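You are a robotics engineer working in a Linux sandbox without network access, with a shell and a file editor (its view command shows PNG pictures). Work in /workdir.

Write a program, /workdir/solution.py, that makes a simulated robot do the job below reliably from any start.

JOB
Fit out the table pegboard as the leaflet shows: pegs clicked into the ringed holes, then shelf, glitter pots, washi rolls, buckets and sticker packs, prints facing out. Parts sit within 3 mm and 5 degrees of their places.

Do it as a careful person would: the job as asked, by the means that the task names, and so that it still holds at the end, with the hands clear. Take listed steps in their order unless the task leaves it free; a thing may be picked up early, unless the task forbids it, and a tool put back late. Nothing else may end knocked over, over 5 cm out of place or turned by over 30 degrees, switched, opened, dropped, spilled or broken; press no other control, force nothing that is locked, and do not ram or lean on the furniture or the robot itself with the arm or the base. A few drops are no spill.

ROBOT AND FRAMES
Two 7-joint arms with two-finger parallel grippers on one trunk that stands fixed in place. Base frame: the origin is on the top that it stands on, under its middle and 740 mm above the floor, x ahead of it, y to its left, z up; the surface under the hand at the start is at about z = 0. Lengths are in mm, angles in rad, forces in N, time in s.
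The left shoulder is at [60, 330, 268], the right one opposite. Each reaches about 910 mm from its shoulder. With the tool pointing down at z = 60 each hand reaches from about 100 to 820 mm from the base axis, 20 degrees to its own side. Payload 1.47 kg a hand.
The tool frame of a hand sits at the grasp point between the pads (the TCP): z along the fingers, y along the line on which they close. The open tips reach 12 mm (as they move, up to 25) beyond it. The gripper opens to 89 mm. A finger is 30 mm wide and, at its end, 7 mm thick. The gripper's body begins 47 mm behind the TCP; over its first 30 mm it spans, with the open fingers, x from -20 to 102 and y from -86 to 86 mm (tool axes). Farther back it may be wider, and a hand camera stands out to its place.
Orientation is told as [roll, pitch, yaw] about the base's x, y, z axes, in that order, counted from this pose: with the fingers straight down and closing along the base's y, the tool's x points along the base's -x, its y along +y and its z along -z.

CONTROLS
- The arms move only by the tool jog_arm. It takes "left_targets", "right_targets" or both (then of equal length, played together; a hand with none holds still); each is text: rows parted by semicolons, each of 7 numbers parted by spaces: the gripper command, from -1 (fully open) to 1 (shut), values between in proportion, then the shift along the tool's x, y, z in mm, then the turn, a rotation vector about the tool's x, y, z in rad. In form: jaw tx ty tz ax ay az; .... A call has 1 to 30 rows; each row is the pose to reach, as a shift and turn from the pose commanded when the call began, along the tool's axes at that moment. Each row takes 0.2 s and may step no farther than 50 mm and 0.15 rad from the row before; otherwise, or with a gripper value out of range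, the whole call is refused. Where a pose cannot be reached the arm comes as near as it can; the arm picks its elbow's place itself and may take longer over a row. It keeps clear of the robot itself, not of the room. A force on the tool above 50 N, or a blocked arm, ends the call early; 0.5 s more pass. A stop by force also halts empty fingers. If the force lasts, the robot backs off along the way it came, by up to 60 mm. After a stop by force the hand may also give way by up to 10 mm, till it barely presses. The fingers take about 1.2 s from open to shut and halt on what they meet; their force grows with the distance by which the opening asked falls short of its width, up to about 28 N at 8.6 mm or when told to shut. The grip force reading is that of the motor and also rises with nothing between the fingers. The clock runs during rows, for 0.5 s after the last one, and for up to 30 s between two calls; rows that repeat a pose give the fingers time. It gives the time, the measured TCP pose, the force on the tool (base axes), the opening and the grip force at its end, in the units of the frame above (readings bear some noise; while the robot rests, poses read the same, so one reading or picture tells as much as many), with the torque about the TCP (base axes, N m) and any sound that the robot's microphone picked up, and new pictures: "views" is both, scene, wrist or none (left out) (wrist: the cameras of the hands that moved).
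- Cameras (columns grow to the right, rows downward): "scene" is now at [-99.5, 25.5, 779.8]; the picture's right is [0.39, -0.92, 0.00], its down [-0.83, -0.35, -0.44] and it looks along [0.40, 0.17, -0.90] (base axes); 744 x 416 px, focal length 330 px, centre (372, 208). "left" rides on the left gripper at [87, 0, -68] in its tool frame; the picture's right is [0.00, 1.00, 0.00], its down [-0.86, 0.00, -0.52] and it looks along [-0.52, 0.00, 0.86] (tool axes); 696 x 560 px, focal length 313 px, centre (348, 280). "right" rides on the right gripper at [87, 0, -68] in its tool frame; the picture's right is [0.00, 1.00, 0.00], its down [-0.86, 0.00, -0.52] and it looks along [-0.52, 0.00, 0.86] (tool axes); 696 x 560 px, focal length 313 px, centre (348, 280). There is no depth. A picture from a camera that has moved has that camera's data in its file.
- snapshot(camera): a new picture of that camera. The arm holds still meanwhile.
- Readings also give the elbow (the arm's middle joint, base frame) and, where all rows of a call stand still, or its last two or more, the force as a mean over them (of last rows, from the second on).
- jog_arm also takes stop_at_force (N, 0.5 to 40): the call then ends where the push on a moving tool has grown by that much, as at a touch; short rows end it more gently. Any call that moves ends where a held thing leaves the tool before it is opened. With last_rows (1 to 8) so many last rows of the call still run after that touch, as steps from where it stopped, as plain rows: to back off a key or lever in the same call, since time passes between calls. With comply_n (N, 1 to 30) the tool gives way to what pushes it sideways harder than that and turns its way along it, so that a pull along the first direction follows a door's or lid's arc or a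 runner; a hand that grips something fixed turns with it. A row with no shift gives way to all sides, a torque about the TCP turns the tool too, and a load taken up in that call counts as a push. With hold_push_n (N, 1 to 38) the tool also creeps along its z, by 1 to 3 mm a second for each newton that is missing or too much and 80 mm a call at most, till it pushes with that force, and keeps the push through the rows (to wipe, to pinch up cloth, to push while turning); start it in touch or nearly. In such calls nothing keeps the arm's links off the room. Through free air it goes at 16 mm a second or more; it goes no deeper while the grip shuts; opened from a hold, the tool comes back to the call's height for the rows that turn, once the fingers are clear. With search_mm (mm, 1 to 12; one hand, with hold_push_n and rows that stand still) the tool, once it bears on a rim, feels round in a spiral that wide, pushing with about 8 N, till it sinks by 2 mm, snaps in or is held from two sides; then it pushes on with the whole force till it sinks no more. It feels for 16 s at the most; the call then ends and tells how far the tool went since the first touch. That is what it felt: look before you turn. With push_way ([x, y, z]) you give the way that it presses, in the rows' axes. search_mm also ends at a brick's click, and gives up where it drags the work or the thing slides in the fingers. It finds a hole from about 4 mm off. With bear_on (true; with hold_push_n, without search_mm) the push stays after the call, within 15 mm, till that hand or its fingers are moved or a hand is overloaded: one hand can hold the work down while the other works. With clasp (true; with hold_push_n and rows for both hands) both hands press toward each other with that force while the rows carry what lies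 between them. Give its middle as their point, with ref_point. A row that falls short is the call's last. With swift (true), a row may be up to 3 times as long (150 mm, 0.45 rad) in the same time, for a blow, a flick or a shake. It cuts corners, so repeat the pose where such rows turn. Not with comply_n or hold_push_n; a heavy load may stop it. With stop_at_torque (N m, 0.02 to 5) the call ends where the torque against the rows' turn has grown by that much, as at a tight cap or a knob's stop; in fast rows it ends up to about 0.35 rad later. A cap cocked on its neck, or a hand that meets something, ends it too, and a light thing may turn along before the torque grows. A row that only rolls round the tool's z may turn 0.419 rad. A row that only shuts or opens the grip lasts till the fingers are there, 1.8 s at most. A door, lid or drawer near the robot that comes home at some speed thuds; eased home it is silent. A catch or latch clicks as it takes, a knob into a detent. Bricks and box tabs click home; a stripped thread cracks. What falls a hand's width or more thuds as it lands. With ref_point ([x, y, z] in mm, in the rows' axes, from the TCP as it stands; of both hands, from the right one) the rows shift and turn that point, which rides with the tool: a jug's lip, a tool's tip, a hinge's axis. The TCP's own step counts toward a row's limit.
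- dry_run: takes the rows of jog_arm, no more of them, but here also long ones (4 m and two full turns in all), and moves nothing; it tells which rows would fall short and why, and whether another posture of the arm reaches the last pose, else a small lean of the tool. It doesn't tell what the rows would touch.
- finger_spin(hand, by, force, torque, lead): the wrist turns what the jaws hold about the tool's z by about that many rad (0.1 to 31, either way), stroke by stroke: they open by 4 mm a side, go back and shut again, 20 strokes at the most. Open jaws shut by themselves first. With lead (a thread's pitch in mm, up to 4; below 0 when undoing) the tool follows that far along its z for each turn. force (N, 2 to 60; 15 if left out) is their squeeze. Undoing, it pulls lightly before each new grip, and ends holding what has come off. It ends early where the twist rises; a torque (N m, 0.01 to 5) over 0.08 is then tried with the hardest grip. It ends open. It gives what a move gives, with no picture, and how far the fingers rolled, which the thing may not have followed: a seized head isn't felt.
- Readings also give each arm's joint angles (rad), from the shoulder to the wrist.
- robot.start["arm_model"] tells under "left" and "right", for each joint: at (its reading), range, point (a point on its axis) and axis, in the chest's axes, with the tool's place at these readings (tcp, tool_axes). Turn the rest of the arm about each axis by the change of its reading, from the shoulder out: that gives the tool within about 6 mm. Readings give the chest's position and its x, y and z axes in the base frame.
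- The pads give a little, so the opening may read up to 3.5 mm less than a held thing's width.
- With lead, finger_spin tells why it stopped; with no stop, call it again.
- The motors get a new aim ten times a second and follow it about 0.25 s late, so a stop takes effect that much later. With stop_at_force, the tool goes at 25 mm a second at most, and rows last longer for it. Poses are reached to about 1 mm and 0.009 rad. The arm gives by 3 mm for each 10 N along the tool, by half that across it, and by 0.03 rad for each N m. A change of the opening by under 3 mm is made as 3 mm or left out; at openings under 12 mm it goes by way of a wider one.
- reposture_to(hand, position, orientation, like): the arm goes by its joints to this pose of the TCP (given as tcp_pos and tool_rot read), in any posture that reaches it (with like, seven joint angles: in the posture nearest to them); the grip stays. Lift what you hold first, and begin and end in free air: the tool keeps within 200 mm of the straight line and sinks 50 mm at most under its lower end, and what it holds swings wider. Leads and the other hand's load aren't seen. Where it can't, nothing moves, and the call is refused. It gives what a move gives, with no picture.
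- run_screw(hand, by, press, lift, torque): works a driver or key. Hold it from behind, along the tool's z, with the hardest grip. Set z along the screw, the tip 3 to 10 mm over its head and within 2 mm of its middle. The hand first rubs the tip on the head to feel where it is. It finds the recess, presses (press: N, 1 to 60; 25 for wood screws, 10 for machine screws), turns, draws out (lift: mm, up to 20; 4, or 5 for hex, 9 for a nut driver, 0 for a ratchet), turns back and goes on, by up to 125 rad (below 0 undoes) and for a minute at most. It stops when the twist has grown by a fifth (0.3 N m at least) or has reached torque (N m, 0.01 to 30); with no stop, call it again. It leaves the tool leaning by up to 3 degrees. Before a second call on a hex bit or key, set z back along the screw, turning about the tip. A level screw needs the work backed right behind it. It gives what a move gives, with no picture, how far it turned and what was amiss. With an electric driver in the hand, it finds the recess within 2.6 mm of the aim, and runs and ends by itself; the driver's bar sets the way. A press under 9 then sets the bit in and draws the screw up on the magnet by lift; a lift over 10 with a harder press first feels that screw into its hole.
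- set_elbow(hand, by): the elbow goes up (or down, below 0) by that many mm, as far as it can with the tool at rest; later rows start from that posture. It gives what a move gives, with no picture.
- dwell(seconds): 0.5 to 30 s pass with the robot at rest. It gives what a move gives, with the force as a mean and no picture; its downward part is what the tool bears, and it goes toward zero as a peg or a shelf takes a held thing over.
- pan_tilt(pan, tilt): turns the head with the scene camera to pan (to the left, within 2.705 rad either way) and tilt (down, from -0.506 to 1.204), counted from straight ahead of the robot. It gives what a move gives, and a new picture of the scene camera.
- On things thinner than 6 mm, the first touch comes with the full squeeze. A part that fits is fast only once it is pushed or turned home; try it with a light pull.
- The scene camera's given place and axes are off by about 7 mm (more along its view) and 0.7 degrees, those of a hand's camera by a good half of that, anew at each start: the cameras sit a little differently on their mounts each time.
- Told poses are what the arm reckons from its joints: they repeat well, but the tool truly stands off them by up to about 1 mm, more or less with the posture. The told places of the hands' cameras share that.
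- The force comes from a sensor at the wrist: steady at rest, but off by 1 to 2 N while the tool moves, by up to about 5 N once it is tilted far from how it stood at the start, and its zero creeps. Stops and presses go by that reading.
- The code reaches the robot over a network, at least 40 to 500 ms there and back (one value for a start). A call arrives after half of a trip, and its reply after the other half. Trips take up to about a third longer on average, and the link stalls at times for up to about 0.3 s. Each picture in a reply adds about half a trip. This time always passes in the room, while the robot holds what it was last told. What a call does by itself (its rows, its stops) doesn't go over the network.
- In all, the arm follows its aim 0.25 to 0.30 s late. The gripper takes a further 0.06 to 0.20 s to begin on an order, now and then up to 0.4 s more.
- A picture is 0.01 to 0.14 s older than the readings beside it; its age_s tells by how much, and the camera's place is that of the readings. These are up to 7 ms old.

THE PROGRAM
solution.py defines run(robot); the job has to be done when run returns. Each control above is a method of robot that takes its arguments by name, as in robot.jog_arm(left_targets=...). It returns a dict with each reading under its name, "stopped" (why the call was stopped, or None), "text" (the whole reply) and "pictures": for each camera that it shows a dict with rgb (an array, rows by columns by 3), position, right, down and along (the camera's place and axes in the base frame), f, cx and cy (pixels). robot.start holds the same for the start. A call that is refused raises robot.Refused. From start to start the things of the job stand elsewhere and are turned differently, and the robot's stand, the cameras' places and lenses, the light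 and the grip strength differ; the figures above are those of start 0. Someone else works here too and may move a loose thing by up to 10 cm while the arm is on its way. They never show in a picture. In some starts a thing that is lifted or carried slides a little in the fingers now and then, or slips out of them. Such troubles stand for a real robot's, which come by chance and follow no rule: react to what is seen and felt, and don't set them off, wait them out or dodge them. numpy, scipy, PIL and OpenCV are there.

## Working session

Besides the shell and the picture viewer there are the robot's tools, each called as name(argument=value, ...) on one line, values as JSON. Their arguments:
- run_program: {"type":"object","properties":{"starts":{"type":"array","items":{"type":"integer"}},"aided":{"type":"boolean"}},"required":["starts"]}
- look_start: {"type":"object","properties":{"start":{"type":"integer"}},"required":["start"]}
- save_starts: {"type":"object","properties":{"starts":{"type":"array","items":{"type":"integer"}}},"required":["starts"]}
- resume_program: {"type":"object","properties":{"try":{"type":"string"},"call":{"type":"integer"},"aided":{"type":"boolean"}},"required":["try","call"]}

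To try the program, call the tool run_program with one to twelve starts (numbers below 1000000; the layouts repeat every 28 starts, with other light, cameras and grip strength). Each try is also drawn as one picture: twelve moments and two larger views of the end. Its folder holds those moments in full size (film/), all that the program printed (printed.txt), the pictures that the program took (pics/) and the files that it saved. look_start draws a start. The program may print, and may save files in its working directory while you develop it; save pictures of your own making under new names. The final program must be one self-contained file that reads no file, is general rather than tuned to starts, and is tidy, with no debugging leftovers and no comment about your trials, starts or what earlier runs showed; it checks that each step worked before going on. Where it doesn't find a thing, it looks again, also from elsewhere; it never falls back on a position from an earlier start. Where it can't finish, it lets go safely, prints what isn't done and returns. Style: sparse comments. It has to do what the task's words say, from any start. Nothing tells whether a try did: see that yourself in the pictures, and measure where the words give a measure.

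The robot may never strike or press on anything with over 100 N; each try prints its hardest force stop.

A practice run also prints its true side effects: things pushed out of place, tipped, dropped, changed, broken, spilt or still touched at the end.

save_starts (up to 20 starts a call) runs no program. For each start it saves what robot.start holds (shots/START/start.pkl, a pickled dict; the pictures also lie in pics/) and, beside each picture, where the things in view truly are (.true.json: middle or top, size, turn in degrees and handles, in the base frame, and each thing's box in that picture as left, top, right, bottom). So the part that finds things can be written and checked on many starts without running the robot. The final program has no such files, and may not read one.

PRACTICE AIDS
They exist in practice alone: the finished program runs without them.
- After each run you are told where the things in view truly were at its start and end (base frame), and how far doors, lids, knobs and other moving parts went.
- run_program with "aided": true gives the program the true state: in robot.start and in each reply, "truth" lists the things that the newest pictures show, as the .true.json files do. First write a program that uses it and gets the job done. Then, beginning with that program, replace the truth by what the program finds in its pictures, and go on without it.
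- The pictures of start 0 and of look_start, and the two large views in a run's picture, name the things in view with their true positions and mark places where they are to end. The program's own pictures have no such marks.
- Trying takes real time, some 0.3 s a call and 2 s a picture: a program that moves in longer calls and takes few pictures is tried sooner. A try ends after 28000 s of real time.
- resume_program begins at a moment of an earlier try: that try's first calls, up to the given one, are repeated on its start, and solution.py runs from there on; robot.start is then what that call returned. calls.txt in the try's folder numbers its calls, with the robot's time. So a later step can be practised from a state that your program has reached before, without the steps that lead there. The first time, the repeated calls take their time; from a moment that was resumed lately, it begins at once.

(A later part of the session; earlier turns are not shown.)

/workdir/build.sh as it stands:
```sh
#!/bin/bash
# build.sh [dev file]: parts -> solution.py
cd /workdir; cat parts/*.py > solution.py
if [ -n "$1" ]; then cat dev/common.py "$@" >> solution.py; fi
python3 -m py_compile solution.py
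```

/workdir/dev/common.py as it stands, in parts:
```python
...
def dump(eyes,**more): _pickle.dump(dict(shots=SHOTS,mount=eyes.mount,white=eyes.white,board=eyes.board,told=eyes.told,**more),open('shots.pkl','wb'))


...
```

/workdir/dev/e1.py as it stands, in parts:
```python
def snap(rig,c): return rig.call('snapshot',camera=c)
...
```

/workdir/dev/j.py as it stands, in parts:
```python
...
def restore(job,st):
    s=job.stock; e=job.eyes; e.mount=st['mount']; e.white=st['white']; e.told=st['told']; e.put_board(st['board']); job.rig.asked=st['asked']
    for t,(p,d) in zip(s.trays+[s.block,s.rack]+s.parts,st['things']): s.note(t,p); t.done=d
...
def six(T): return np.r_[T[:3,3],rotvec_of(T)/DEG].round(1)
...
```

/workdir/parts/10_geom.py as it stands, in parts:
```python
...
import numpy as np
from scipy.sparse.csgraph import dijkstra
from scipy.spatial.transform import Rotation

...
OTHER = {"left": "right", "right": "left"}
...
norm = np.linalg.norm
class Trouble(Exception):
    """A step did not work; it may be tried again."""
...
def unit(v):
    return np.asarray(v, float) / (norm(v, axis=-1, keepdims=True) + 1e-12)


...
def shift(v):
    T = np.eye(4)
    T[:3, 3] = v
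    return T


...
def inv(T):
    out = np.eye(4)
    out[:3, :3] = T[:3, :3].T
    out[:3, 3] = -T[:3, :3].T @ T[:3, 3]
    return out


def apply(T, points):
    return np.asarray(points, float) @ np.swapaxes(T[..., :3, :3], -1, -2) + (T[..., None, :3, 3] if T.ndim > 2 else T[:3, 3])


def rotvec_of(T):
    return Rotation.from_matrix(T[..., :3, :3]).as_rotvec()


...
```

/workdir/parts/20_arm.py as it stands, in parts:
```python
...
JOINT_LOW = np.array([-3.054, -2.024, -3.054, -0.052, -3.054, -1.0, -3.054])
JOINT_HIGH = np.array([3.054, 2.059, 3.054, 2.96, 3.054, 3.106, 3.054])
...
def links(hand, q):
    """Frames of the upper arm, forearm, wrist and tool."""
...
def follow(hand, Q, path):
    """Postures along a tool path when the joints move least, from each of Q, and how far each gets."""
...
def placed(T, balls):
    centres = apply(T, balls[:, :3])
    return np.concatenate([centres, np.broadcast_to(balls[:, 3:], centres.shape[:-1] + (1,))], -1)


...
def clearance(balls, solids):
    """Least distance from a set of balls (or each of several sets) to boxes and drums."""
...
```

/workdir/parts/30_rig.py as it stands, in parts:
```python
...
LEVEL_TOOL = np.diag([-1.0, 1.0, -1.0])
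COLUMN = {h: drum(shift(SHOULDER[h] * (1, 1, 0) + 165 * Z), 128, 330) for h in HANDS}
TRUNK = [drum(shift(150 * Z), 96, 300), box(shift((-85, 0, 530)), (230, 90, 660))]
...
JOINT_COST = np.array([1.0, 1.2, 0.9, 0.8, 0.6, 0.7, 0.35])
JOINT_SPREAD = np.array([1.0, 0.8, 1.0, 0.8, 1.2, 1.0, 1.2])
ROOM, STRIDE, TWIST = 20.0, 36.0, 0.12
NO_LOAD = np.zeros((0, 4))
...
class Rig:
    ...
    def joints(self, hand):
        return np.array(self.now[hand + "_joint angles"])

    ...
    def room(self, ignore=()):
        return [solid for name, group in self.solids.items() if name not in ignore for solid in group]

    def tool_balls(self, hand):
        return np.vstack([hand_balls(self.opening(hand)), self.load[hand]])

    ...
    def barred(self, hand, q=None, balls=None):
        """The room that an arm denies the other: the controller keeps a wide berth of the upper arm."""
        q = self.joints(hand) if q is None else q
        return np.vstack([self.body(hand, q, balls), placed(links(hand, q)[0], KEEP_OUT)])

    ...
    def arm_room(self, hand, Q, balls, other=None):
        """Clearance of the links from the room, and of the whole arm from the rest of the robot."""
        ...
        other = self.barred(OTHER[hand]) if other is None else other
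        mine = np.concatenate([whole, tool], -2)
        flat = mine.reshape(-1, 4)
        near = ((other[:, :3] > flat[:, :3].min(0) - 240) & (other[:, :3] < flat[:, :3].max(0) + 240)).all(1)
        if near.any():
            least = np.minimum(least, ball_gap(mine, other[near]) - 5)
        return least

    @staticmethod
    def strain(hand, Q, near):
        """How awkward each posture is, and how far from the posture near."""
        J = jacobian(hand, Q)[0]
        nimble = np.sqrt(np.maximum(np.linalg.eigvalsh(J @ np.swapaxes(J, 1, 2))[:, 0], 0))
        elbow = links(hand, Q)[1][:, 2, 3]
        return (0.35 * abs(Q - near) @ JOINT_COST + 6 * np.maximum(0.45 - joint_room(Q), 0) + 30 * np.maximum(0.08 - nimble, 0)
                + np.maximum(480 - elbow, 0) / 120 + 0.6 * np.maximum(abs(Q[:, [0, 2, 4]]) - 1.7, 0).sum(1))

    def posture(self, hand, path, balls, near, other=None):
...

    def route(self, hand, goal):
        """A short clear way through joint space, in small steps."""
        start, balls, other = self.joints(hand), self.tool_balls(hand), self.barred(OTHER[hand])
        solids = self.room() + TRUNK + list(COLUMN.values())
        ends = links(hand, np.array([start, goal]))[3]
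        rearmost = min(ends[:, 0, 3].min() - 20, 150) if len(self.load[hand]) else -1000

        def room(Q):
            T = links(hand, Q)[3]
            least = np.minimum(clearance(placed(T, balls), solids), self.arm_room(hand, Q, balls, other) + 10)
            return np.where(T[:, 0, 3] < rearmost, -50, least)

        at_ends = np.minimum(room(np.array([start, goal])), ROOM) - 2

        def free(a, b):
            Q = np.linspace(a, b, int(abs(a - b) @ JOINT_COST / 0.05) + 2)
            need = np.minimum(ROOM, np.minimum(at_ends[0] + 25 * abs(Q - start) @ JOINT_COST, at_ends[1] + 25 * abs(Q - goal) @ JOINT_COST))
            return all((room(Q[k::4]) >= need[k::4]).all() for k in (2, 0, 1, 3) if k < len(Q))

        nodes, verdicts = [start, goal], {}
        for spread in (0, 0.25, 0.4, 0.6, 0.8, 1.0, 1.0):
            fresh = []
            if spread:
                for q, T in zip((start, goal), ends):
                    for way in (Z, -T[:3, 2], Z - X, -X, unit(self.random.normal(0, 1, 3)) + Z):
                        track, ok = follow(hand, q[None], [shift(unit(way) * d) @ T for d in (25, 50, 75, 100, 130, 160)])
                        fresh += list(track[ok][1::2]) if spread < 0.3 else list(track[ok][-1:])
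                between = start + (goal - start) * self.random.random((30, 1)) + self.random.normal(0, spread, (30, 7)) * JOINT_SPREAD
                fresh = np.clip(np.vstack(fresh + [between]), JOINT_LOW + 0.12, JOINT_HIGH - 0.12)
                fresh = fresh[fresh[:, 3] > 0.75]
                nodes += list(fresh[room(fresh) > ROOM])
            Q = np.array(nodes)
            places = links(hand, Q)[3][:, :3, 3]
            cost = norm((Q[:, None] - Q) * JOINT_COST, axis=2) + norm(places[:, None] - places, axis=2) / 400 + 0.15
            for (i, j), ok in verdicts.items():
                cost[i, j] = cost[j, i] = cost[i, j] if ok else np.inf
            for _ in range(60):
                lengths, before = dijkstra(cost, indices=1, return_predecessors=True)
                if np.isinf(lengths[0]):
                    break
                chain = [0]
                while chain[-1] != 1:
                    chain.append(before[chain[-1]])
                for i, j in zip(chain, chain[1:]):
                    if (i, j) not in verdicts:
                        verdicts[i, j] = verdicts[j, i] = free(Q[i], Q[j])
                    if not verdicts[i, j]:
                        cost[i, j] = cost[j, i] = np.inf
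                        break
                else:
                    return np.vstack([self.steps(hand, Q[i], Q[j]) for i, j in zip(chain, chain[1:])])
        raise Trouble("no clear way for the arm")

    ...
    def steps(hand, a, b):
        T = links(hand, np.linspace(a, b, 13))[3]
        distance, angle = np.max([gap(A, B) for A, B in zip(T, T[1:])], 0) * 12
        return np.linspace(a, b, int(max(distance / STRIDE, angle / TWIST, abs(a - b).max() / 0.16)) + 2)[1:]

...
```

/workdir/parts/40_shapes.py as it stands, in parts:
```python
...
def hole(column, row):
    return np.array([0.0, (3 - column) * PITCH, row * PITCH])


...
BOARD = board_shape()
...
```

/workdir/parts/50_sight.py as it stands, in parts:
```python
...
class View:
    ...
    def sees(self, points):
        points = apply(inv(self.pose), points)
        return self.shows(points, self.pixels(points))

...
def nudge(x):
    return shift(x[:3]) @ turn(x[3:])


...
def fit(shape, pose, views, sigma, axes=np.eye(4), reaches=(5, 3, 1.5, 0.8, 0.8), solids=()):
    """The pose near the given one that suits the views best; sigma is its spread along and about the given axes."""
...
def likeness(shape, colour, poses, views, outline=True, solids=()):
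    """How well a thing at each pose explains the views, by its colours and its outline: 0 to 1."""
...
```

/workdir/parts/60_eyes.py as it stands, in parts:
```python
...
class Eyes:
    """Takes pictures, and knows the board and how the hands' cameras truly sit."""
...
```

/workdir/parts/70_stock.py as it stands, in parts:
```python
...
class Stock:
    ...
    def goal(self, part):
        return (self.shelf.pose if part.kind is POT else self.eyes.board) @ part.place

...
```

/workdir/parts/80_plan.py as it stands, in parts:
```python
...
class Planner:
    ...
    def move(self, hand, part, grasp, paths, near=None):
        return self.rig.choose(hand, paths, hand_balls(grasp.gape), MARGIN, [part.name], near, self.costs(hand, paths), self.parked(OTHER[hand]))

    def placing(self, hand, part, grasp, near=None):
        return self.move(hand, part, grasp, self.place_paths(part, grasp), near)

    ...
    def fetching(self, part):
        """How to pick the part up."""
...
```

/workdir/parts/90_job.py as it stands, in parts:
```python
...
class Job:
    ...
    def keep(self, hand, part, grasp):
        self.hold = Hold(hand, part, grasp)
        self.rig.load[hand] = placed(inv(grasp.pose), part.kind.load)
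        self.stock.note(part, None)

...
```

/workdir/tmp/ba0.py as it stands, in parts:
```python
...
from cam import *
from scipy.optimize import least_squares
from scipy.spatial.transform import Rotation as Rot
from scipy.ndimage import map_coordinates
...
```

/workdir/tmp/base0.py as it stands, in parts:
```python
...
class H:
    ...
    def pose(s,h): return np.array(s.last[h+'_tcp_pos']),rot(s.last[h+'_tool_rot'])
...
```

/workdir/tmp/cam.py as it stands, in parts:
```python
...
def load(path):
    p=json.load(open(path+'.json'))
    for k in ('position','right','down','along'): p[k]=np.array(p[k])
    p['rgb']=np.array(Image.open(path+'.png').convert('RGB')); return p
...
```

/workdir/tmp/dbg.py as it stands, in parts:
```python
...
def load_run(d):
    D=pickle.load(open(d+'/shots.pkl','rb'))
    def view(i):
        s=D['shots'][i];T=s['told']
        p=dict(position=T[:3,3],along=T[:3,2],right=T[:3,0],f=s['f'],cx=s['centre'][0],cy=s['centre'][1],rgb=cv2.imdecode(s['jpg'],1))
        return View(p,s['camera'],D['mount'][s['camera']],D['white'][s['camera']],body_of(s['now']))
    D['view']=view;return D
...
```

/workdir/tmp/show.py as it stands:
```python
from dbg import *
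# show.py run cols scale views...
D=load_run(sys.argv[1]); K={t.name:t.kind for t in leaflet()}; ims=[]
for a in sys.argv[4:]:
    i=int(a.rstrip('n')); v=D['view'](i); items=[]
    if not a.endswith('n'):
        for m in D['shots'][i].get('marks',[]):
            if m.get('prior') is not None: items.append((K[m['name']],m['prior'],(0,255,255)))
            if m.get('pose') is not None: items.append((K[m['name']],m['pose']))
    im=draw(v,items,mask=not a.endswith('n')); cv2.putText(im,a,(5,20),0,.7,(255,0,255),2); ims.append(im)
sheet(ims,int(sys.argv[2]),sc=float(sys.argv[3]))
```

```bash
cd /workdir && python3 tmp/show.py runs/022_start2 3 0.85 37 38 39 40 42 43 45 46 54; grep -n -A14 'measure v45' runs/022_start2/log.txt | cut -c1-200
```

```text
407:>>>   measure v45 slide [-0.9  0.1  0.  -0.  -0.3 -0. ] w 29.6 est-true [-0.8 -0.6 -0.6] yaw -132.0 tilt 2
408->>>   sighted [-0.  0.  0.]
409-#341 jog_arm {'left_targets': 6, 'stop_at_force': 7.0} t=733.4 [] l:[536.1, 68.4, 303.8] F[-0.2, 0.5, 4.0] w29.6 q[-1.07, -0.496, 1.463, 1.936, 0.284, 0.935, 0.604]
410-#342 jog_arm {'left_targets': 2, 'stop_at_force': 7.0} t=734.7 ["stopped in row 2 (left hand): the force on the tool changed by as much as was asked; the commanded pose now lies on the row's line,
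411->>>   feel stopped True [ 0.5 -1.3  6.3] [-0.1  0.4  1.6]
412-#343 jog_arm {'left_targets': 3} t=736.6 [] l:[536.5, 67.5, 302.6] F[0.0, 0.4, -0.3] w43.1 q[-1.079, -0.503, 1.471, 1.93, 0.279, 0.937, 0.607]
413-#344 jog_arm {'left_targets': 6} t=738.6 [] l:[507.9, 60.3, 366.8] F[0.3, 0.3, -0.5] w43.1 q[-0.916, -0.515, 1.292, 1.833, 0.258, 1.117, 0.62]
414-#345 dwell {'seconds': 0.5} t=739.9 [] 
415-#346 dwell {'seconds': 0.5} t=741.2 [] 
416-#347 snapshot {'camera': 'left'} t=None ['taken'] 
417->>>   check v46 L0.62 est-goal [-0.1 -0.7 -0. ] est-true [22.1  0.2  1. ] yaw -82.0 tilt 92
418->>> blue pot t741 #347 left cost 2.4
419-#348 jog_arm {'left_targets': 1} t=743.0 [] l:[508.3, 60.2, 366.7] F[0.1, 0.3, -0.6] w43.1 q[-0.92, -0.513, 1.293, 1.831, 0.257, 1.117, 0.621]
420-#349 jog_arm {'left_targets': 4} t=744.7 [] l:[461.6, 52.3, 285.5] F[0.1, 0.6, 0.0] w43.1 q[-0.885, -0.642, 1.342, 1.993, 0.372, 1.126, 0.929]
421-#350 reposture_to {'hand': 'left', 'position': [461.46445831237156, 52.08985057754221, 285.6116287258826], 'orientation': [0.023781820184697322, 0.3482520414650616, -2.551002983264026], 'like': [-
```

View /workdir/tmp/m0.png

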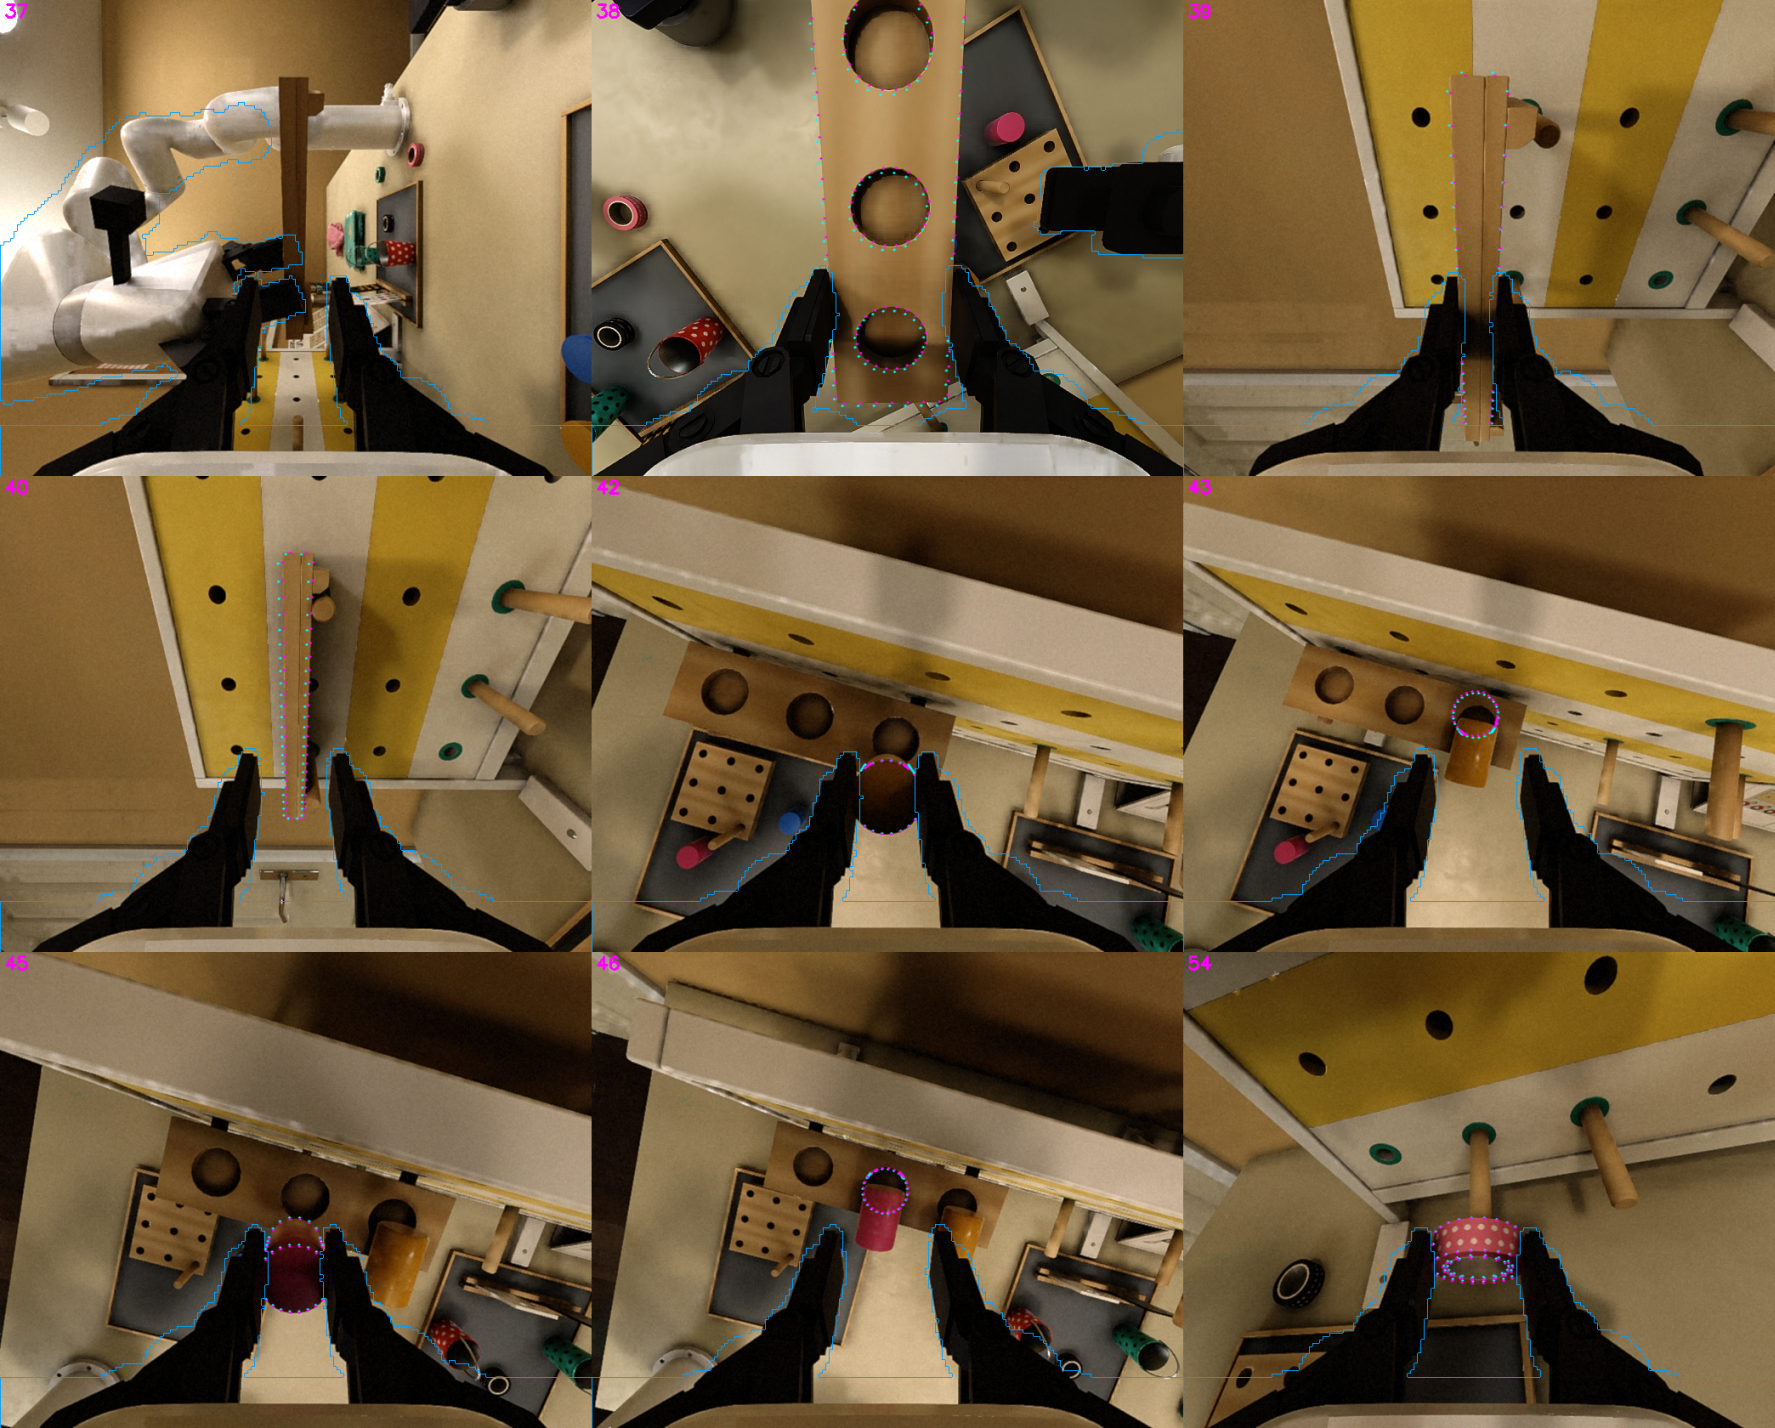

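```bash
cd /workdir && for r in 0 2; do grep -B3 ">>>   seat" runs/022_start$r/log.txt | grep -v "snap'\]$" | grep -B2 -A1 'hold_push' | cut -c1-520 | grep -A1 'hold_push' | grep -v snap | grep hold_push| cut -c30-520; done; grep -A8 'measure v25\|measure v19' runs/022_start0/log.txt | cut -c1-170; python3 tmp/show.py runs/022_start0 3 0.85 18 19 20 24 25 26
```

```text
 3, 'hold_push_n': 18.0, 'search_mm': 4, 'push_way': [0.4229413370194515, -0.00015604937846470682, 0.9061570510042881]} t=310.1 ['the left tool went since the first touch: [12.8, 2.6, -4.9]', 'stopped in row 3 (left hand): it sank and bears again, or is held from two sides; the commanded pose is now the measured one'] l:[514.9, 61.3, 167.4] F[-1.6, 0.1, 2.1] w11.9 q[1.454, 0.101, -0.756, 2.421, -2.04, 0.654, 2.545]
 3, 'hold_push_n': 18.0, 'search_mm': 4, 'push_way': [-0.4210404183004891, 0.0003565462423841903, 0.907041806659498]} t=428.6 ['the left tool went since the first touch: [2.6, -0.1, 0.0]'] l:[501.8, 196.1, 237.5] F[-8.3, 0.4, 2.1] w11.9 q[0.553, 0.08, 0.264, 2.63, -1.925, 1.557, -2.225]
 3, 'hold_push_n': 18.0, 'search_mm': 4, 'push_way': [0.4218741197676324, -0.0008876957473261764, 0.9066539797864154]} t=282.0 ['the left tool went since the first touch: [7.4, -2.0, -1.1]', 'stopped in row 3 (left hand): it sank and bears again, or is held from two sides; the commanded pose is now the measured one'] l:[517.4, -137.3, 171.3] F[-1.2, 0.2, -1.1] w12.0 q[0.876, 0.445, 0.075, 2.112, -2.498, 0.991, -2.176]
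>>>   measure v19 slide [-0. -0. -0.  0.  0. -0.] w 11.9 -
>>>   sighted [ 0.1  0.4 -0.3]
#135 jog_arm {'left_targets': 2, 'stop_at_force': 7.0} t=298.1 [] l:[497.0, 59.1, 172.4] F[-0.7, 0.0, 0.9] w11.9 q[1.525, 0.04, -0.777, 2.468, -1.986, 0.719, 2.508]
#136 jog_arm {'left_targets': 2, 'stop_at_force': 7.0} t=299.2 [] l:[500.9, 58.9, 173.3] F[-0.4, -0.1, 0.8] w11.9 q[1.52, 0.052, -0.777, 2.454, -1.976, 0.714, 2.505]
#137 jog_arm {'left_targets': 3, 'hold_push_n': 18.0, 'search_mm': 4, 'push_way': [0.4229413370194515, -0.00015604937846470682, 0.9061570510042881]} t=310.1 ['the left to
>>>   seat [-7.   2.1 -5.3] [-1.6  0.1  2.1] ['went since the first touch: [12.8, 2.6, -4.9]']
#138 jog_arm {'left_targets': 3} t=311.9 [] l:[514.8, 61.3, 167.3] F[-0.6, 0.0, 0.9] w27.6 q[1.454, 0.101, -0.756, 2.421, -2.04, 0.654, 2.545]
#139 jog_arm {'left_targets': 6} t=313.8 [] l:[451.5, 62.5, 196.3] F[-0.7, 0.1, 0.8] w27.6 q[1.504, -0.19, -0.648, 2.602, -1.887, 0.867, 2.354]
#140 dwell {'seconds': 0.5} t=314.9 [] 
--
>>>   measure v25 slide [-0.  0. -0.  0.  0.  0.] w 11.5 -
>>>   sighted [-0.   1.3 -0.5]
#187 jog_arm {'left_targets': 2, 'stop_at_force': 7.0} t=410.5 [] l:[494.2, 195.8, 238.0] F[-10.5, -0.3, 1.8] w11.5 q[0.565, 0.056, 0.267, 2.649, -1.908, 1.548, -2.232]
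#188 jog_arm {'left_targets': 2, 'stop_at_force': 7.0} t=411.7 ['heard: snap'] l:[499.1, 196.4, 237.7] F[-12.1, -1.1, 0.7] w11.5 q[0.559, 0.068, 0.262, 2.641, -1.927, 1.5
#189 jog_arm {'left_targets': 3, 'hold_push_n': 18.0, 'search_mm': 4, 'push_way': [-0.4210404183004891, 0.0003565462423841903, 0.907041806659498]} t=428.6 ['the left tool
>>>   seat [-19.5  -0.9  -0.6] [-8.3  0.4  2.1] [' went since the first touch: [2.6, -0.1, 0.0]']
#190 jog_arm {'left_targets': 3} t=430.8 [] l:[501.7, 196.3, 237.6] F[-0.8, 0.0, 1.1] w27.6 q[0.553, 0.077, 0.262, 2.632, -1.927, 1.553, -2.225]
#191 jog_arm {'left_targets': 6} t=432.7 [] l:[440.9, 167.1, 230.0] F[-0.9, 0.0, 1.1] w27.6 q[0.668, 0.072, 0.38, 2.674, -1.716, 1.662, -2.21]
#192 dwell {'seconds': 0.5} t=433.9 [] 
```

View /workdir/tmp/m0.png

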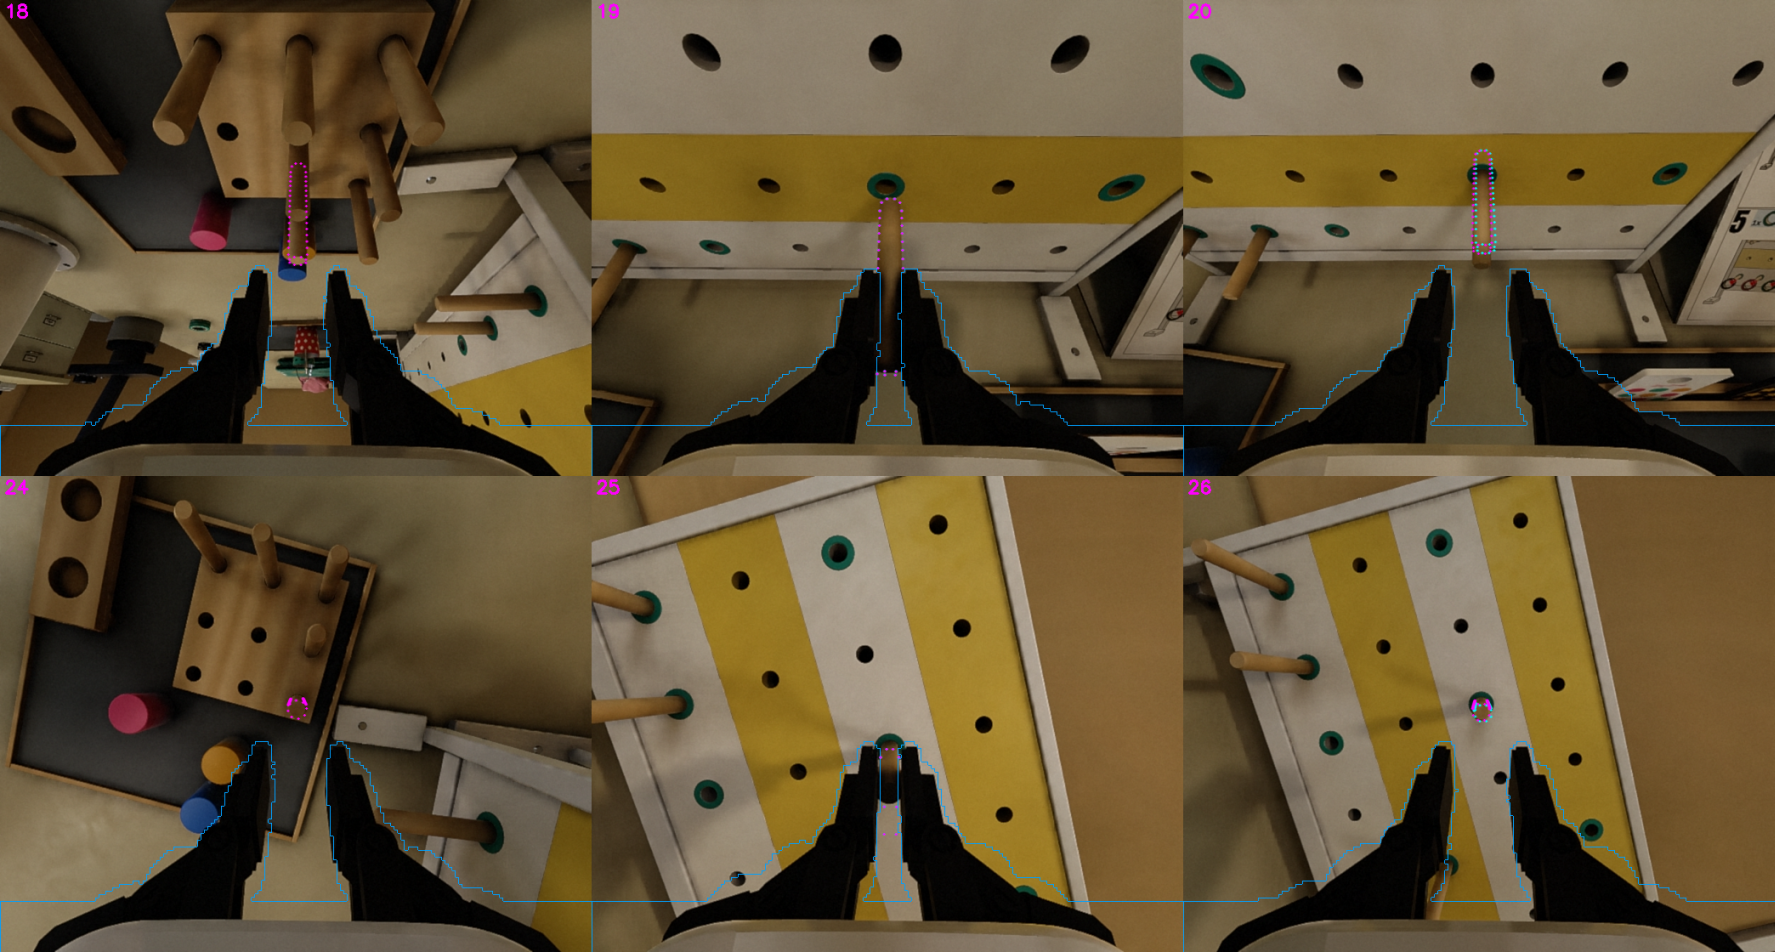

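```bash
cd /workdir && grep -B1 -A13 'confirm peg 7' runs/022_start0/log.txt | sed 's/{.*}//' | cut -c1-150; grep -A3 '>>> peg 6' runs/022_start0/log.txt | cut -c1-200; grep -A9 'confirm peg 9' runs/022_start0/log.txt | sed 's/{.*}//'| cut -c1-170;  grep -A9 'confirm teal roll' runs/022_start2/log.txt | sed 's/{.*}//'| cut -c1-170
```

```text
#175 snapshot  t=None ['taken'] 
>>>   confirm peg 7 v24 True L0.36 moved [-0.3  0.9  0. ] -
#176 jog_arm  t=385.0 [] l:[453.3, 389.7, 81.6] F[-0.4, -0.1, 0.9] w27.6 q[0.574, 0.101, -0.541, 2.428, -0.55, 0.789, 2.161]
#177 jog_arm  t=386.1 [] l:[454.6, 391.1, 77.7] F[-0.4, 0.0, 0.8] w27.6 q[0.569, 0.117, -0.541, 2.426, -0.548, 0.775, 2.157]
#178 jog_arm  t=388.1 [] l:[454.4, 391.0, 77.7] F[-0.4, 0.0, 0.9] w11.9 q[0.571, 0.112, -0.543, 2.433, -0.56, 0.768, 2.171]
#179 jog_arm  t=390.4 [] l:[454.1, 391.2, 106.5] F[-0.4, -0.1, 0.7] w11.5 q[0.574, 0.033, -0.538, 2.412, -0.557, 0.866, 2.14]
#180 jog_arm  t=392.1 [] l:[454.7, 391.7, 172.8] F[-0.4, -0.1, 0.8] w11.5 q[0.703, -0.124, -0.63, 2.34, -0.572, 1.08, 2.103]
#181 jog_arm  t=399.2 [] l:[436.9, 327.2, 195.0] F[-1.0, 0.0, 1.1] w11.5 q[0.927, -0.087, -0.302, 2.592, -1.271, 1.403, -0.433]
#182 jog_arm  t=401.3 [] l:[441.8, 298.9, 208.3] F[-1.0, -0.1, 1.1] w11.5 q[0.967, -0.072, -0.23, 2.641, -1.405, 1.47, -0.941]
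#183 reposture_to  t=402.9 [] l:[441.9, 299.5, 207.3] F[-1.0, -0.1, 1.2] w11.5 q[0.534, -0.068, 0.199, 2.641, -1.393, 1.443, -0.941]
#184 jog_arm  t=407.6 [] l:[486.8, 195.5, 238.1] F[-4.8, 0.7, 1.3] w11.5 q[0.576, 0.044, 0.278, 2.663, -1.881, 1.557, -2.232]
#185 dwell  t=408.8 [] 
#186 snapshot  t=None ['taken'] 
>>>   measure v25 slide [-0.  0. -0.  0.  0.  0.] w 11.5 -
>>>   sighted [-0.   1.3 -0.5]
>>> peg 6 t366 #168 left cost 4.8
#169 jog_arm {'left_targets': 1} t=367.8 [] l:[457.8, -106.5, 191.9] F[-0.7, -0.1, 1.0] w27.6 q[0.922, 0.546, 0.36, 1.817, -1.477, 1.496, 1.499]
>>> TROUBLE peg 6 no clear way for the arm
>>> peg 7 t368 #169 left cost 3.7
>>>   confirm peg 9 v30 True L0.41 moved [-0.5 -0.9  0. ] -
#228 jog_arm  t=506.3 [] l:[465.3, 479.8, 82.3] F[-0.1, 0.0, 1.0] w27.6 q[-1.159, 0.253, 0.993, 2.347, -0.911, 0.878, 2.197]
#229 jog_arm  t=507.5 [] l:[465.8, 481.2, 77.8] F[-0.1, 0.2, 0.8] w27.6 q[-1.157, 0.262, 0.981, 2.353, -0.93, 0.859, 2.211]
#230 jog_arm  t=509.4 [] l:[465.8, 481.2, 77.8] F[-0.2, 0.3, 0.8] w11.9 q[-1.157, 0.262, 0.981, 2.353, -0.93, 0.857, 2.211]
#231 jog_arm  t=511.8 [] l:[466.0, 481.0, 107.1] F[-0.1, 0.2, 0.8] w11.9 q[-1.208, 0.147, 1.033, 2.356, -0.784, 0.853, 2.091]
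#232 jog_arm  t=513.5 [] l:[466.2, 481.0, 172.3] F[0.0, 0.5, 0.9] w11.9 q[-1.215, -0.099, 1.033, 2.314, -0.457, 0.916, 1.812]
>>> TROUBLE peg 9 no clear way for the arm
#233 jog_arm  t=519.3 [] l:[172.3, 733.7, 456.7] F[0.1, 0.3, 0.6] w11.9 q[-1.726, -0.159, 0.37, 1.546, 0.056, 1.703, 1.763]
#234 reposture_to  t=520.7 [] l:[172.5, 733.5, 456.8] F[0.1, 0.2, 0.7] w11.9 q[-1.253, -0.152, -0.042, 1.552, -0.003, 1.698, 1.817]
>>>   confirm teal roll v56 True L0.89 moved [2.1 0.1 0.1] est-true [-0.3  1.6 -0.4] yaw 96.0 tilt 0
#432 jog_arm  t=909.7 [] r:[141.1, -443.6, 32.6] F[0.0, 0.2, 0.8] w55.7 q[-1.682, 0.03, 0.394, 2.786, -2.906, -0.504, 0.394]
#433 jog_arm  t=910.9 [] r:[141.2, -444.0, 28.5] F[-0.1, 0.0, 0.1] w55.7 q[-1.669, 0.052, 0.4, 2.779, -2.929, -0.487, 0.435]
#434 jog_arm  t=912.9 [] r:[141.2, -444.0, 28.6] F[-0.1, -0.1, 0.4] w43.5 q[-1.669, 0.052, 0.4, 2.779, -2.929, -0.489, 0.435]
#435 jog_arm  t=914.8 [] r:[140.9, -442.9, 44.8] F[0.1, -0.1, 0.0] w43.5 q[-1.669, -0.023, 0.393, 2.784, -2.899, -0.557, 0.407]
#436 jog_arm  t=916.2 [] r:[140.8, -443.7, 83.5] F[-0.2, 0.0, 0.2] w43.5 q[-1.663, -0.182, 0.358, 2.775, -2.864, -0.724, 0.356]
>>> TROUBLE teal roll no clear way for the arm
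#437 jog_arm  t=925.3 [] r:[204.8, -796.1, 528.2] F[-0.3, 0.5, -0.3] w43.5 q[-1.824, -0.49, 0.656, 1.99, -0.689, 0.908, 0.138]
#438 jog_arm  t=928.9 [] r:[172.7, -733.0, 456.2] F[-0.4, -0.1, -0.2] w43.5 q[-1.824, -0.175, 0.449, 1.555, 0.08, 1.698, 0.284]
#439 reposture_to  t=930.5 [] r:[171.6, -733.7, 456.4] F[-0.3, 0.0, -0.3] w43.5 q[-1.306, -0.152, 0.005, 1.553, 0.0, 1.696, 0.358]
```

```bash
cd /workdir && cat > tmp/rs.py <<'E'
from dbg import *
import re
def at_state(run,key,call=None):
    """job with the state saved before part key; joints as at call"""
    D=load_run('runs/'+run); st=D['states'][key]; call=call or st['calls']
    now=dict([s for s in D['shots'] if s['call']<=call][-1]['now'])
    for l in open(f'runs/{run}/log.txt'):
        m=re.match(r'#(\d+) ',l)
        if m and int(m[1])<=call:
            for h,w,q in re.findall(r' ([lr]):\[.*?\] F\[.*?\] w([\d.]+) q(\[.*?\])',l):
                h=dict(l='left',r='right')[h]; now[h+'_joint angles']=eval(q); now[h+'_opening']=float(w)
                T=links(h,eval(q))[3]; now[h+'_tcp_pos']=T[:3,3]; now[h+'_tool_rot']=Rotation.from_matrix(T[:3,:3]@LEVEL_TOOL).as_euler('xyz')
    class R: start=now
    Eyes.__init__=lambda s,r:setattr(s,'rig',r)
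    job=Job(R); restore(job,st); return job,D
E
cat > tmp/t.py <<'E'
from rs import *
def test(job,h,goal):
    rig=job.rig; balls=rig.tool_balls(h); Q=np.array([rig.joints(h),goal]); T=links(h,Q)[3]
    print(h,Q,'\n hand',clearance(placed(T,balls),rig.room()+TRUNK+list(COLUMN.values())),'arm',rig.arm_room(h,Q,balls),T[:,:3,3])
    for k in range(3):
        t=time.time()
        try: print(len(rig.route(h,goal)),end=' ')
        except Trouble: print('fail',end=' ')
        print(round(time.time()-t,1))
job,D=at_state('022_start0','peg 6',169); p=job.stock.parts[5]; pl=job.planner.fetching(p); test(job,pl.hand,pl.move.first)
for run,key,c0,c in (('022_start0','peg 9',220,232),('022_start2','teal roll',418,436)):
    job,D=at_state(run,key,c0); p=[p for p in job.stock.parts if p.name==key][0]; pl=job.planner.fetching(p)
    job,D=at_state(run,key,c); p=[p for p in job.stock.parts if p.name==key][0]
    job.keep(pl.hand,p,pl.grasp); m=job.planner.placing(pl.hand,p,pl.grasp); test(job,pl.hand,m.first)
E
python3 tmp/t.py
```

```text
left [[ 0.92  0.55  0.36  1.82 -1.48  1.5   1.5 ]
 [ 0.09  0.47 -0.93  1.92  0.67  1.55  0.33]] 
 hand [36.21 40.54] arm [ 44.54 129.79] [[ 456.47 -107.43  191.35]
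 [ 427.25  535.83  138.98]]
39 1.1
39 0.7
fail 1.6
left [[-1.22 -0.1   1.03  2.31 -0.46  0.92  1.81]
 [-0.02  0.03  0.98  2.12 -1.57  0.77 -0.88]] 
 hand [34.3 13.8] arm [ 42.63 140.2 ] [[466.29 481.28 172.6 ]
 [488.23 -80.22 313.01]]
44 1.4
48 1.1
41 0.7
right [[-1.66 -0.18  0.36  2.77 -2.86 -0.72  0.36]
 [ 0.4   0.45  0.57  2.49 -2.34  1.4   0.44]] 
 hand [24.29  5.66] arm [ 60.54 133.66] [[ 140.78 -443.63   83.53]
 [ 472.03   -2.39  104.3 ]]
fail 1.7
fail 1.8
fail 1.8
```

```bash
cd /workdir
python3 - <<'E'
p='parts/30_rig.py'; s=open(p).read()
a=s.index("    def route(self"); b=s.index("    @staticmethod\n    def steps")
s=s[:a]+'''    def route(self, hand, goal):
        """A short clear way through joint space, in small steps: two trees grow from its ends till they meet."""
        start, balls, other = self.joints(hand), self.tool_balls(hand), self.barred(OTHER[hand])
        solids = self.room() + TRUNK + list(COLUMN.values())
        ends = links(hand, np.array([start, goal]))[3]
        rearmost = min(ends[:, 0, 3].min() - 20, 150) if len(self.load[hand]) else -1000

        def room(Q):
            T = links(hand, Q)[3]
            least = np.minimum(clearance(placed(T, balls), solids), self.arm_room(hand, Q, balls, other) + 10)
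            return np.where(T[:, 0, 3] < rearmost, -50, least)

        at_ends = np.minimum(room(np.array([start, goal])), ROOM) - 2

        def reach(a, b):
            """The last clear posture on the line from a to b."""
            Q = np.linspace(a, b, int(abs(a - b) @ JOINT_COST / 0.05) + 2)
            need = np.minimum(ROOM, np.minimum(at_ends[0] + 25 * abs(Q - start) @ JOINT_COST, at_ends[1] + 25 * abs(Q - goal) @ JOINT_COST))
            for first in range(1, len(Q), 16):
                clear = room(Q[first:first + 16]) >= need[first:first + 16]
                if not clear.all():
                    return Q[max(first + np.argmin(clear) - 3, 0)]
            return b

        def grow(tree, target):
            branch = tree[np.argmin(norm((np.array([branch[-1] for branch in tree]) - target) * JOINT_COST, axis=1))]
            tree.append(branch + [reach(branch[-1], target)])
            return tree[-1][-1]

        trees = [[[start]], [[goal]]]
        for tree, T in zip(trees, ends):
            for way in (Z, -T[:3, 2], Z - X, -X):
                track, ok = follow(hand, tree[0], [shift(unit(way) * d) @ T for d in range(25, 175, 25)])
                for q in track[ok][1::2]:
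                    grow(tree, q)
        for n in range(400):
            target = start + (goal - start) * self.random.random() + self.random.normal(0, min(0.2 + n / 60, 1.1), 7) * JOINT_SPREAD
            node = grow(trees[n % 2], np.clip(target, np.maximum(JOINT_LOW + 0.12, 0.75 * np.sign(np.arange(7) == 3) - 9 * (np.arange(7) != 3)), JOINT_HIGH - 0.12)) if n else start
            if grow(trees[1 - n % 2], node) is node:
                break
        else:
            raise Trouble("no clear way for the arm")
        way = (trees[0][-1] if n else [start]) + trees[1][-1][::-1]
        for _ in range(40 * (len(way) > 2)):
            marks = np.r_[0, np.cumsum(norm(np.diff(way, axis=0) * JOINT_COST, axis=1))]
            cut = np.sort(np.clip(self.random.uniform(-0.2, 1.2, 2), 0, 1)) * marks[-1]
            a, b = np.array([np.interp(cut, marks, joint) for joint in np.transpose(way)]).T
            if norm((a - b) * JOINT_COST) < cut[1] - cut[0] - 0.05 and reach(a, b) is b:
                way = [q for q, m in zip(way, marks) if m < cut[0]] + [a, b] + [q for q, m in zip(way, marks) if m > cut[1]]
        return np.vstack([goal[None][:0]] + [self.steps(hand, a, b) for a, b in zip(way, way[1:]) if abs(a - b).max() > 1e-6] or [goal[None]])

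'''+s[b:]
s=s.replace("np.clip(target, np.maximum(JOINT_LOW + 0.12, 0.75 * np.sign(np.arange(7) == 3) - 9 * (np.arange(7) != 3)), JOINT_HIGH - 0.12)","np.clip(target, *JOINT_RANGE)")
s=s.replace("ROOM, STRIDE, TWIST =","JOINT_RANGE = np.maximum(JOINT_LOW + 0.12, [-9, -9, -9, 0.75, -9, -9, -9]), JOINT_HIGH - 0.12\nROOM, STRIDE, TWIST =")
s=s.replace("np.vstack([goal[None][:0]] + [self.steps","np.vstack([self.steps")
open(p,'w').write(s)
p='parts/10_geom.py'; s=open(p).read()
s=s.replace("from scipy.sparse.csgraph import dijkstra\n","from scipy.optimize import least_squares\n")
open(p,'w').write(s)
E
./build.sh dev/j.py; sed -i 's/range(3):/range(6):/' tmp/t.py; python3 tmp/t.py | grep -v '^ \[\|^left\|^right\|hand'
```

```text
53 0.5
31 0.4
50 0.4
37 0.4
44 0.5
47 0.3
43 0.4
55 0.3
50 0.3
41 0.2
42 0.3
48 0.3
37 0.3
42 0.6
34 0.6
34 0.3
30 0.7
52 0.5
```

```bash
cd /workdir && cat > tmp/cal.py <<'E'
from dbg import *
def sightings(run):
    D=load_run('runs/'+run); out=[]
    for i,s in enumerate(D['shots']):
        if s['camera']=='scene': continue
        v=D['view'](i); B=D['board']
        holes=np.array([hole(c,r) for c in range(7) for r in range(4)]); w=apply(B,holes); seen=v.sees(w)&(unit(w-v.pose[:3,3])[:,0]>.25)
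        if seen.sum()<6: continue
        P=fit(BOARD,B,[v],(3,3,3,.01,.01,.01),B,(3,2,1.2,.8,.8)); L=likeness(BOARD,None,P[None],[v])[0]
        d=norm(w[seen]-v.pose[:3,3],axis=1); f=np.average(holes[seen],0,d**-4.)
        if L>.55: out.append((i,s['camera'],v.told,inv(v.pose)@P,f,L,seen.sum(),d.min()))
    return out,D['board']
def solve(S,B0,st=.6,sr=.003):
    sig=np.r_[8,8,.3,.0005,.0005,.02,np.tile([2.5,2.5,3,.005,.005,.005],2)]
    B0=shift((*B0[:2,3],100))
    def res(x):
        x=x*sig; B=B0@nudge(x[:6]); M=dict(left=nudge(x[6:12]),right=nudge(x[12:])); r=[]
        for i,c,told,inc,f,*_ in S:
            E=inv(B)@told@M[c]@inc; r.append(np.r_[(apply(E,f)-f)/st,rotvec_of(E)/sr])
        return np.r_[np.concatenate(r),x/sig]
    o=least_squares(res,np.zeros(18),loss='soft_l1',f_scale=2); x=o.x*sig; r=o.fun[:-18].reshape(-1,6)*np.r_[[st]*3,[sr*1000]*3]
    return six(B0@nudge(x[:6])),x[6:].reshape(2,6)*[1,1,1,1e3,1e3,1e3],r
if __name__=='__main__':
    A={}
    for run in sys.argv[1:]:
        S,B=sightings(run); A[run]=S,B
        for name,s in (('survey',[s for s in S if s[0]<=10]),('all',S)):
            if name=='all' and len(S)<12: continue
            b,m,r=solve(s,B); print(run,name,len(s),'old',B[:3,3].round(1),'new',b[[0,1,2,5]],m[0].round(1),m[1].round(1),'rms',r.std(0).round(1))
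    pickle.dump(A,open('tmp/sight.pkl','wb'))
E
python3 tmp/cal.py 022_start0 022_start2 022_start8 013_start0 013_start4 013_start17 013_start19 013_start21 013_start24
```

```text
022_start0 survey 6 old [576.3 129.   99.5] new [576.  129.2  99.8   0.1] [-0.9  0.3 -4.1  2.6 -5.3 -6.3] [ 1.4 -3.9  3.4  0.7  1.7 -2.1] rms [0.3 0.4 0.4 0.9 0.8 1. ]
022_start0 all 18 old [576.3 129.   99.5] new [575.  130.1  99.8   0.1] [-0.4 -0.2 -4.6  2.8 -5.6 -7.4] [ 1.2 -3.5  2.9  0.7  1.7 -2.6] rms [0.5 0.7 0.5 0.8 1.3 1.3]
022_start2 survey 7 old [573.7 -69.5 101.3] new [575.4 -69.4 100.1  -0.1] [ 0.8 -3.4 -6.3  4.3 -0.4 -0.2] [-1.7  2.2 -5.5  2.8 -1.4  3.6] rms [0.3 0.6 0.4 0.6 1.  0.4]
022_start2 all 29 old [573.7 -69.5 101.3] new [574.9 -69.7 100.7  -0. ] [ 0.4 -3.1 -7.2  4.4 -1.3 -1. ] [-2.   2.4 -6.2  2.8 -1.3  3.1] rms [0.1 0.4 0.3 0.7 1.  0.9]
022_start8 survey 7 old [574.9 229.5 100. ] new [574.8 228.6  99.9  -0.1] [-0.5 -1.8 -2.  -4.9  4.1 -0. ] [-0.3  4.  -1.  -5.5  5.8 -0.3] rms [0.2 0.7 0.3 0.7 0.7 0.4]
022_start8 all 23 old [574.9 229.5 100. ] new [574.6 229.5 100.1  -0. ] [-0.4 -1.7 -2.1 -4.9  4.3 -0.3] [-0.3  4.2 -1.1 -5.4  6.  -1.1] rms [0.3 0.6 0.3 0.7 0.7 0.6]
013_start0 survey 7 old [576.3 129.1  99.6] new [575.9 129.3  99.8   0.1] [-0.9  0.1 -3.9  2.4 -5.1 -6.3] [ 1.2 -4.1  3.3  0.4  2.1 -2.4] rms [0.2 0.3 0.3 0.8 1.  0.8]
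013_start4 survey 7 old [ 578.3 -170.5   99.1] new [ 576.  -170.6  100.    -0. ] [-1.5  1.2 -5.  -4.1 -6.3 -3.2] [-2.5  1.1 -0.   6.8 -2.8  2.2] rms [0.3 0.6 0.3 0.5 0.5 0.5]
013_start17 survey 7 old [576.  329.9  99.8] new [576.1 330.   99.9   0. ] [-2.8  1.5 -7.4  2.5  2.5 -5.8] [ 1.3 -3.5 -0.3 -0.9 -2.2 -0.9] rms [0.2 0.2 0.1 0.2 0.6 0.7]
013_start19 survey 6 old [526.4 380.  100. ] new [526.3 380.  100.    0.1] [ 2.9  3.5 -0.5  1.7  2.8 -1.5] [-3.6 -0.3  4.7 -0.9 -3.  -0.3] rms [0.2 0.2 0.2 0.3 0.4 0.4]
013_start21 survey 6 old [576.   29.5 100. ] new [575.8  29.7 100.    0. ] [-0.2  1.2  1.4 -0.7 -0.2  2.9] [-0.2  0.1 -3.9  3.9 -4.3 -0.9] rms [0.2 0.2 0.2 0.5 0.7 0.3]
013_start24 survey 6 old [528.2 379.4  99.2] new [527.3 379.4  99.8   0. ] [ 4.  -2.6  8.3 -1.4 -0.5 -2.3] [ 4.5 -3.4 -4.2 -2.5  3.  -1.3] rms [0.2 0.8 0.4 1.  0.9 1.2]
```

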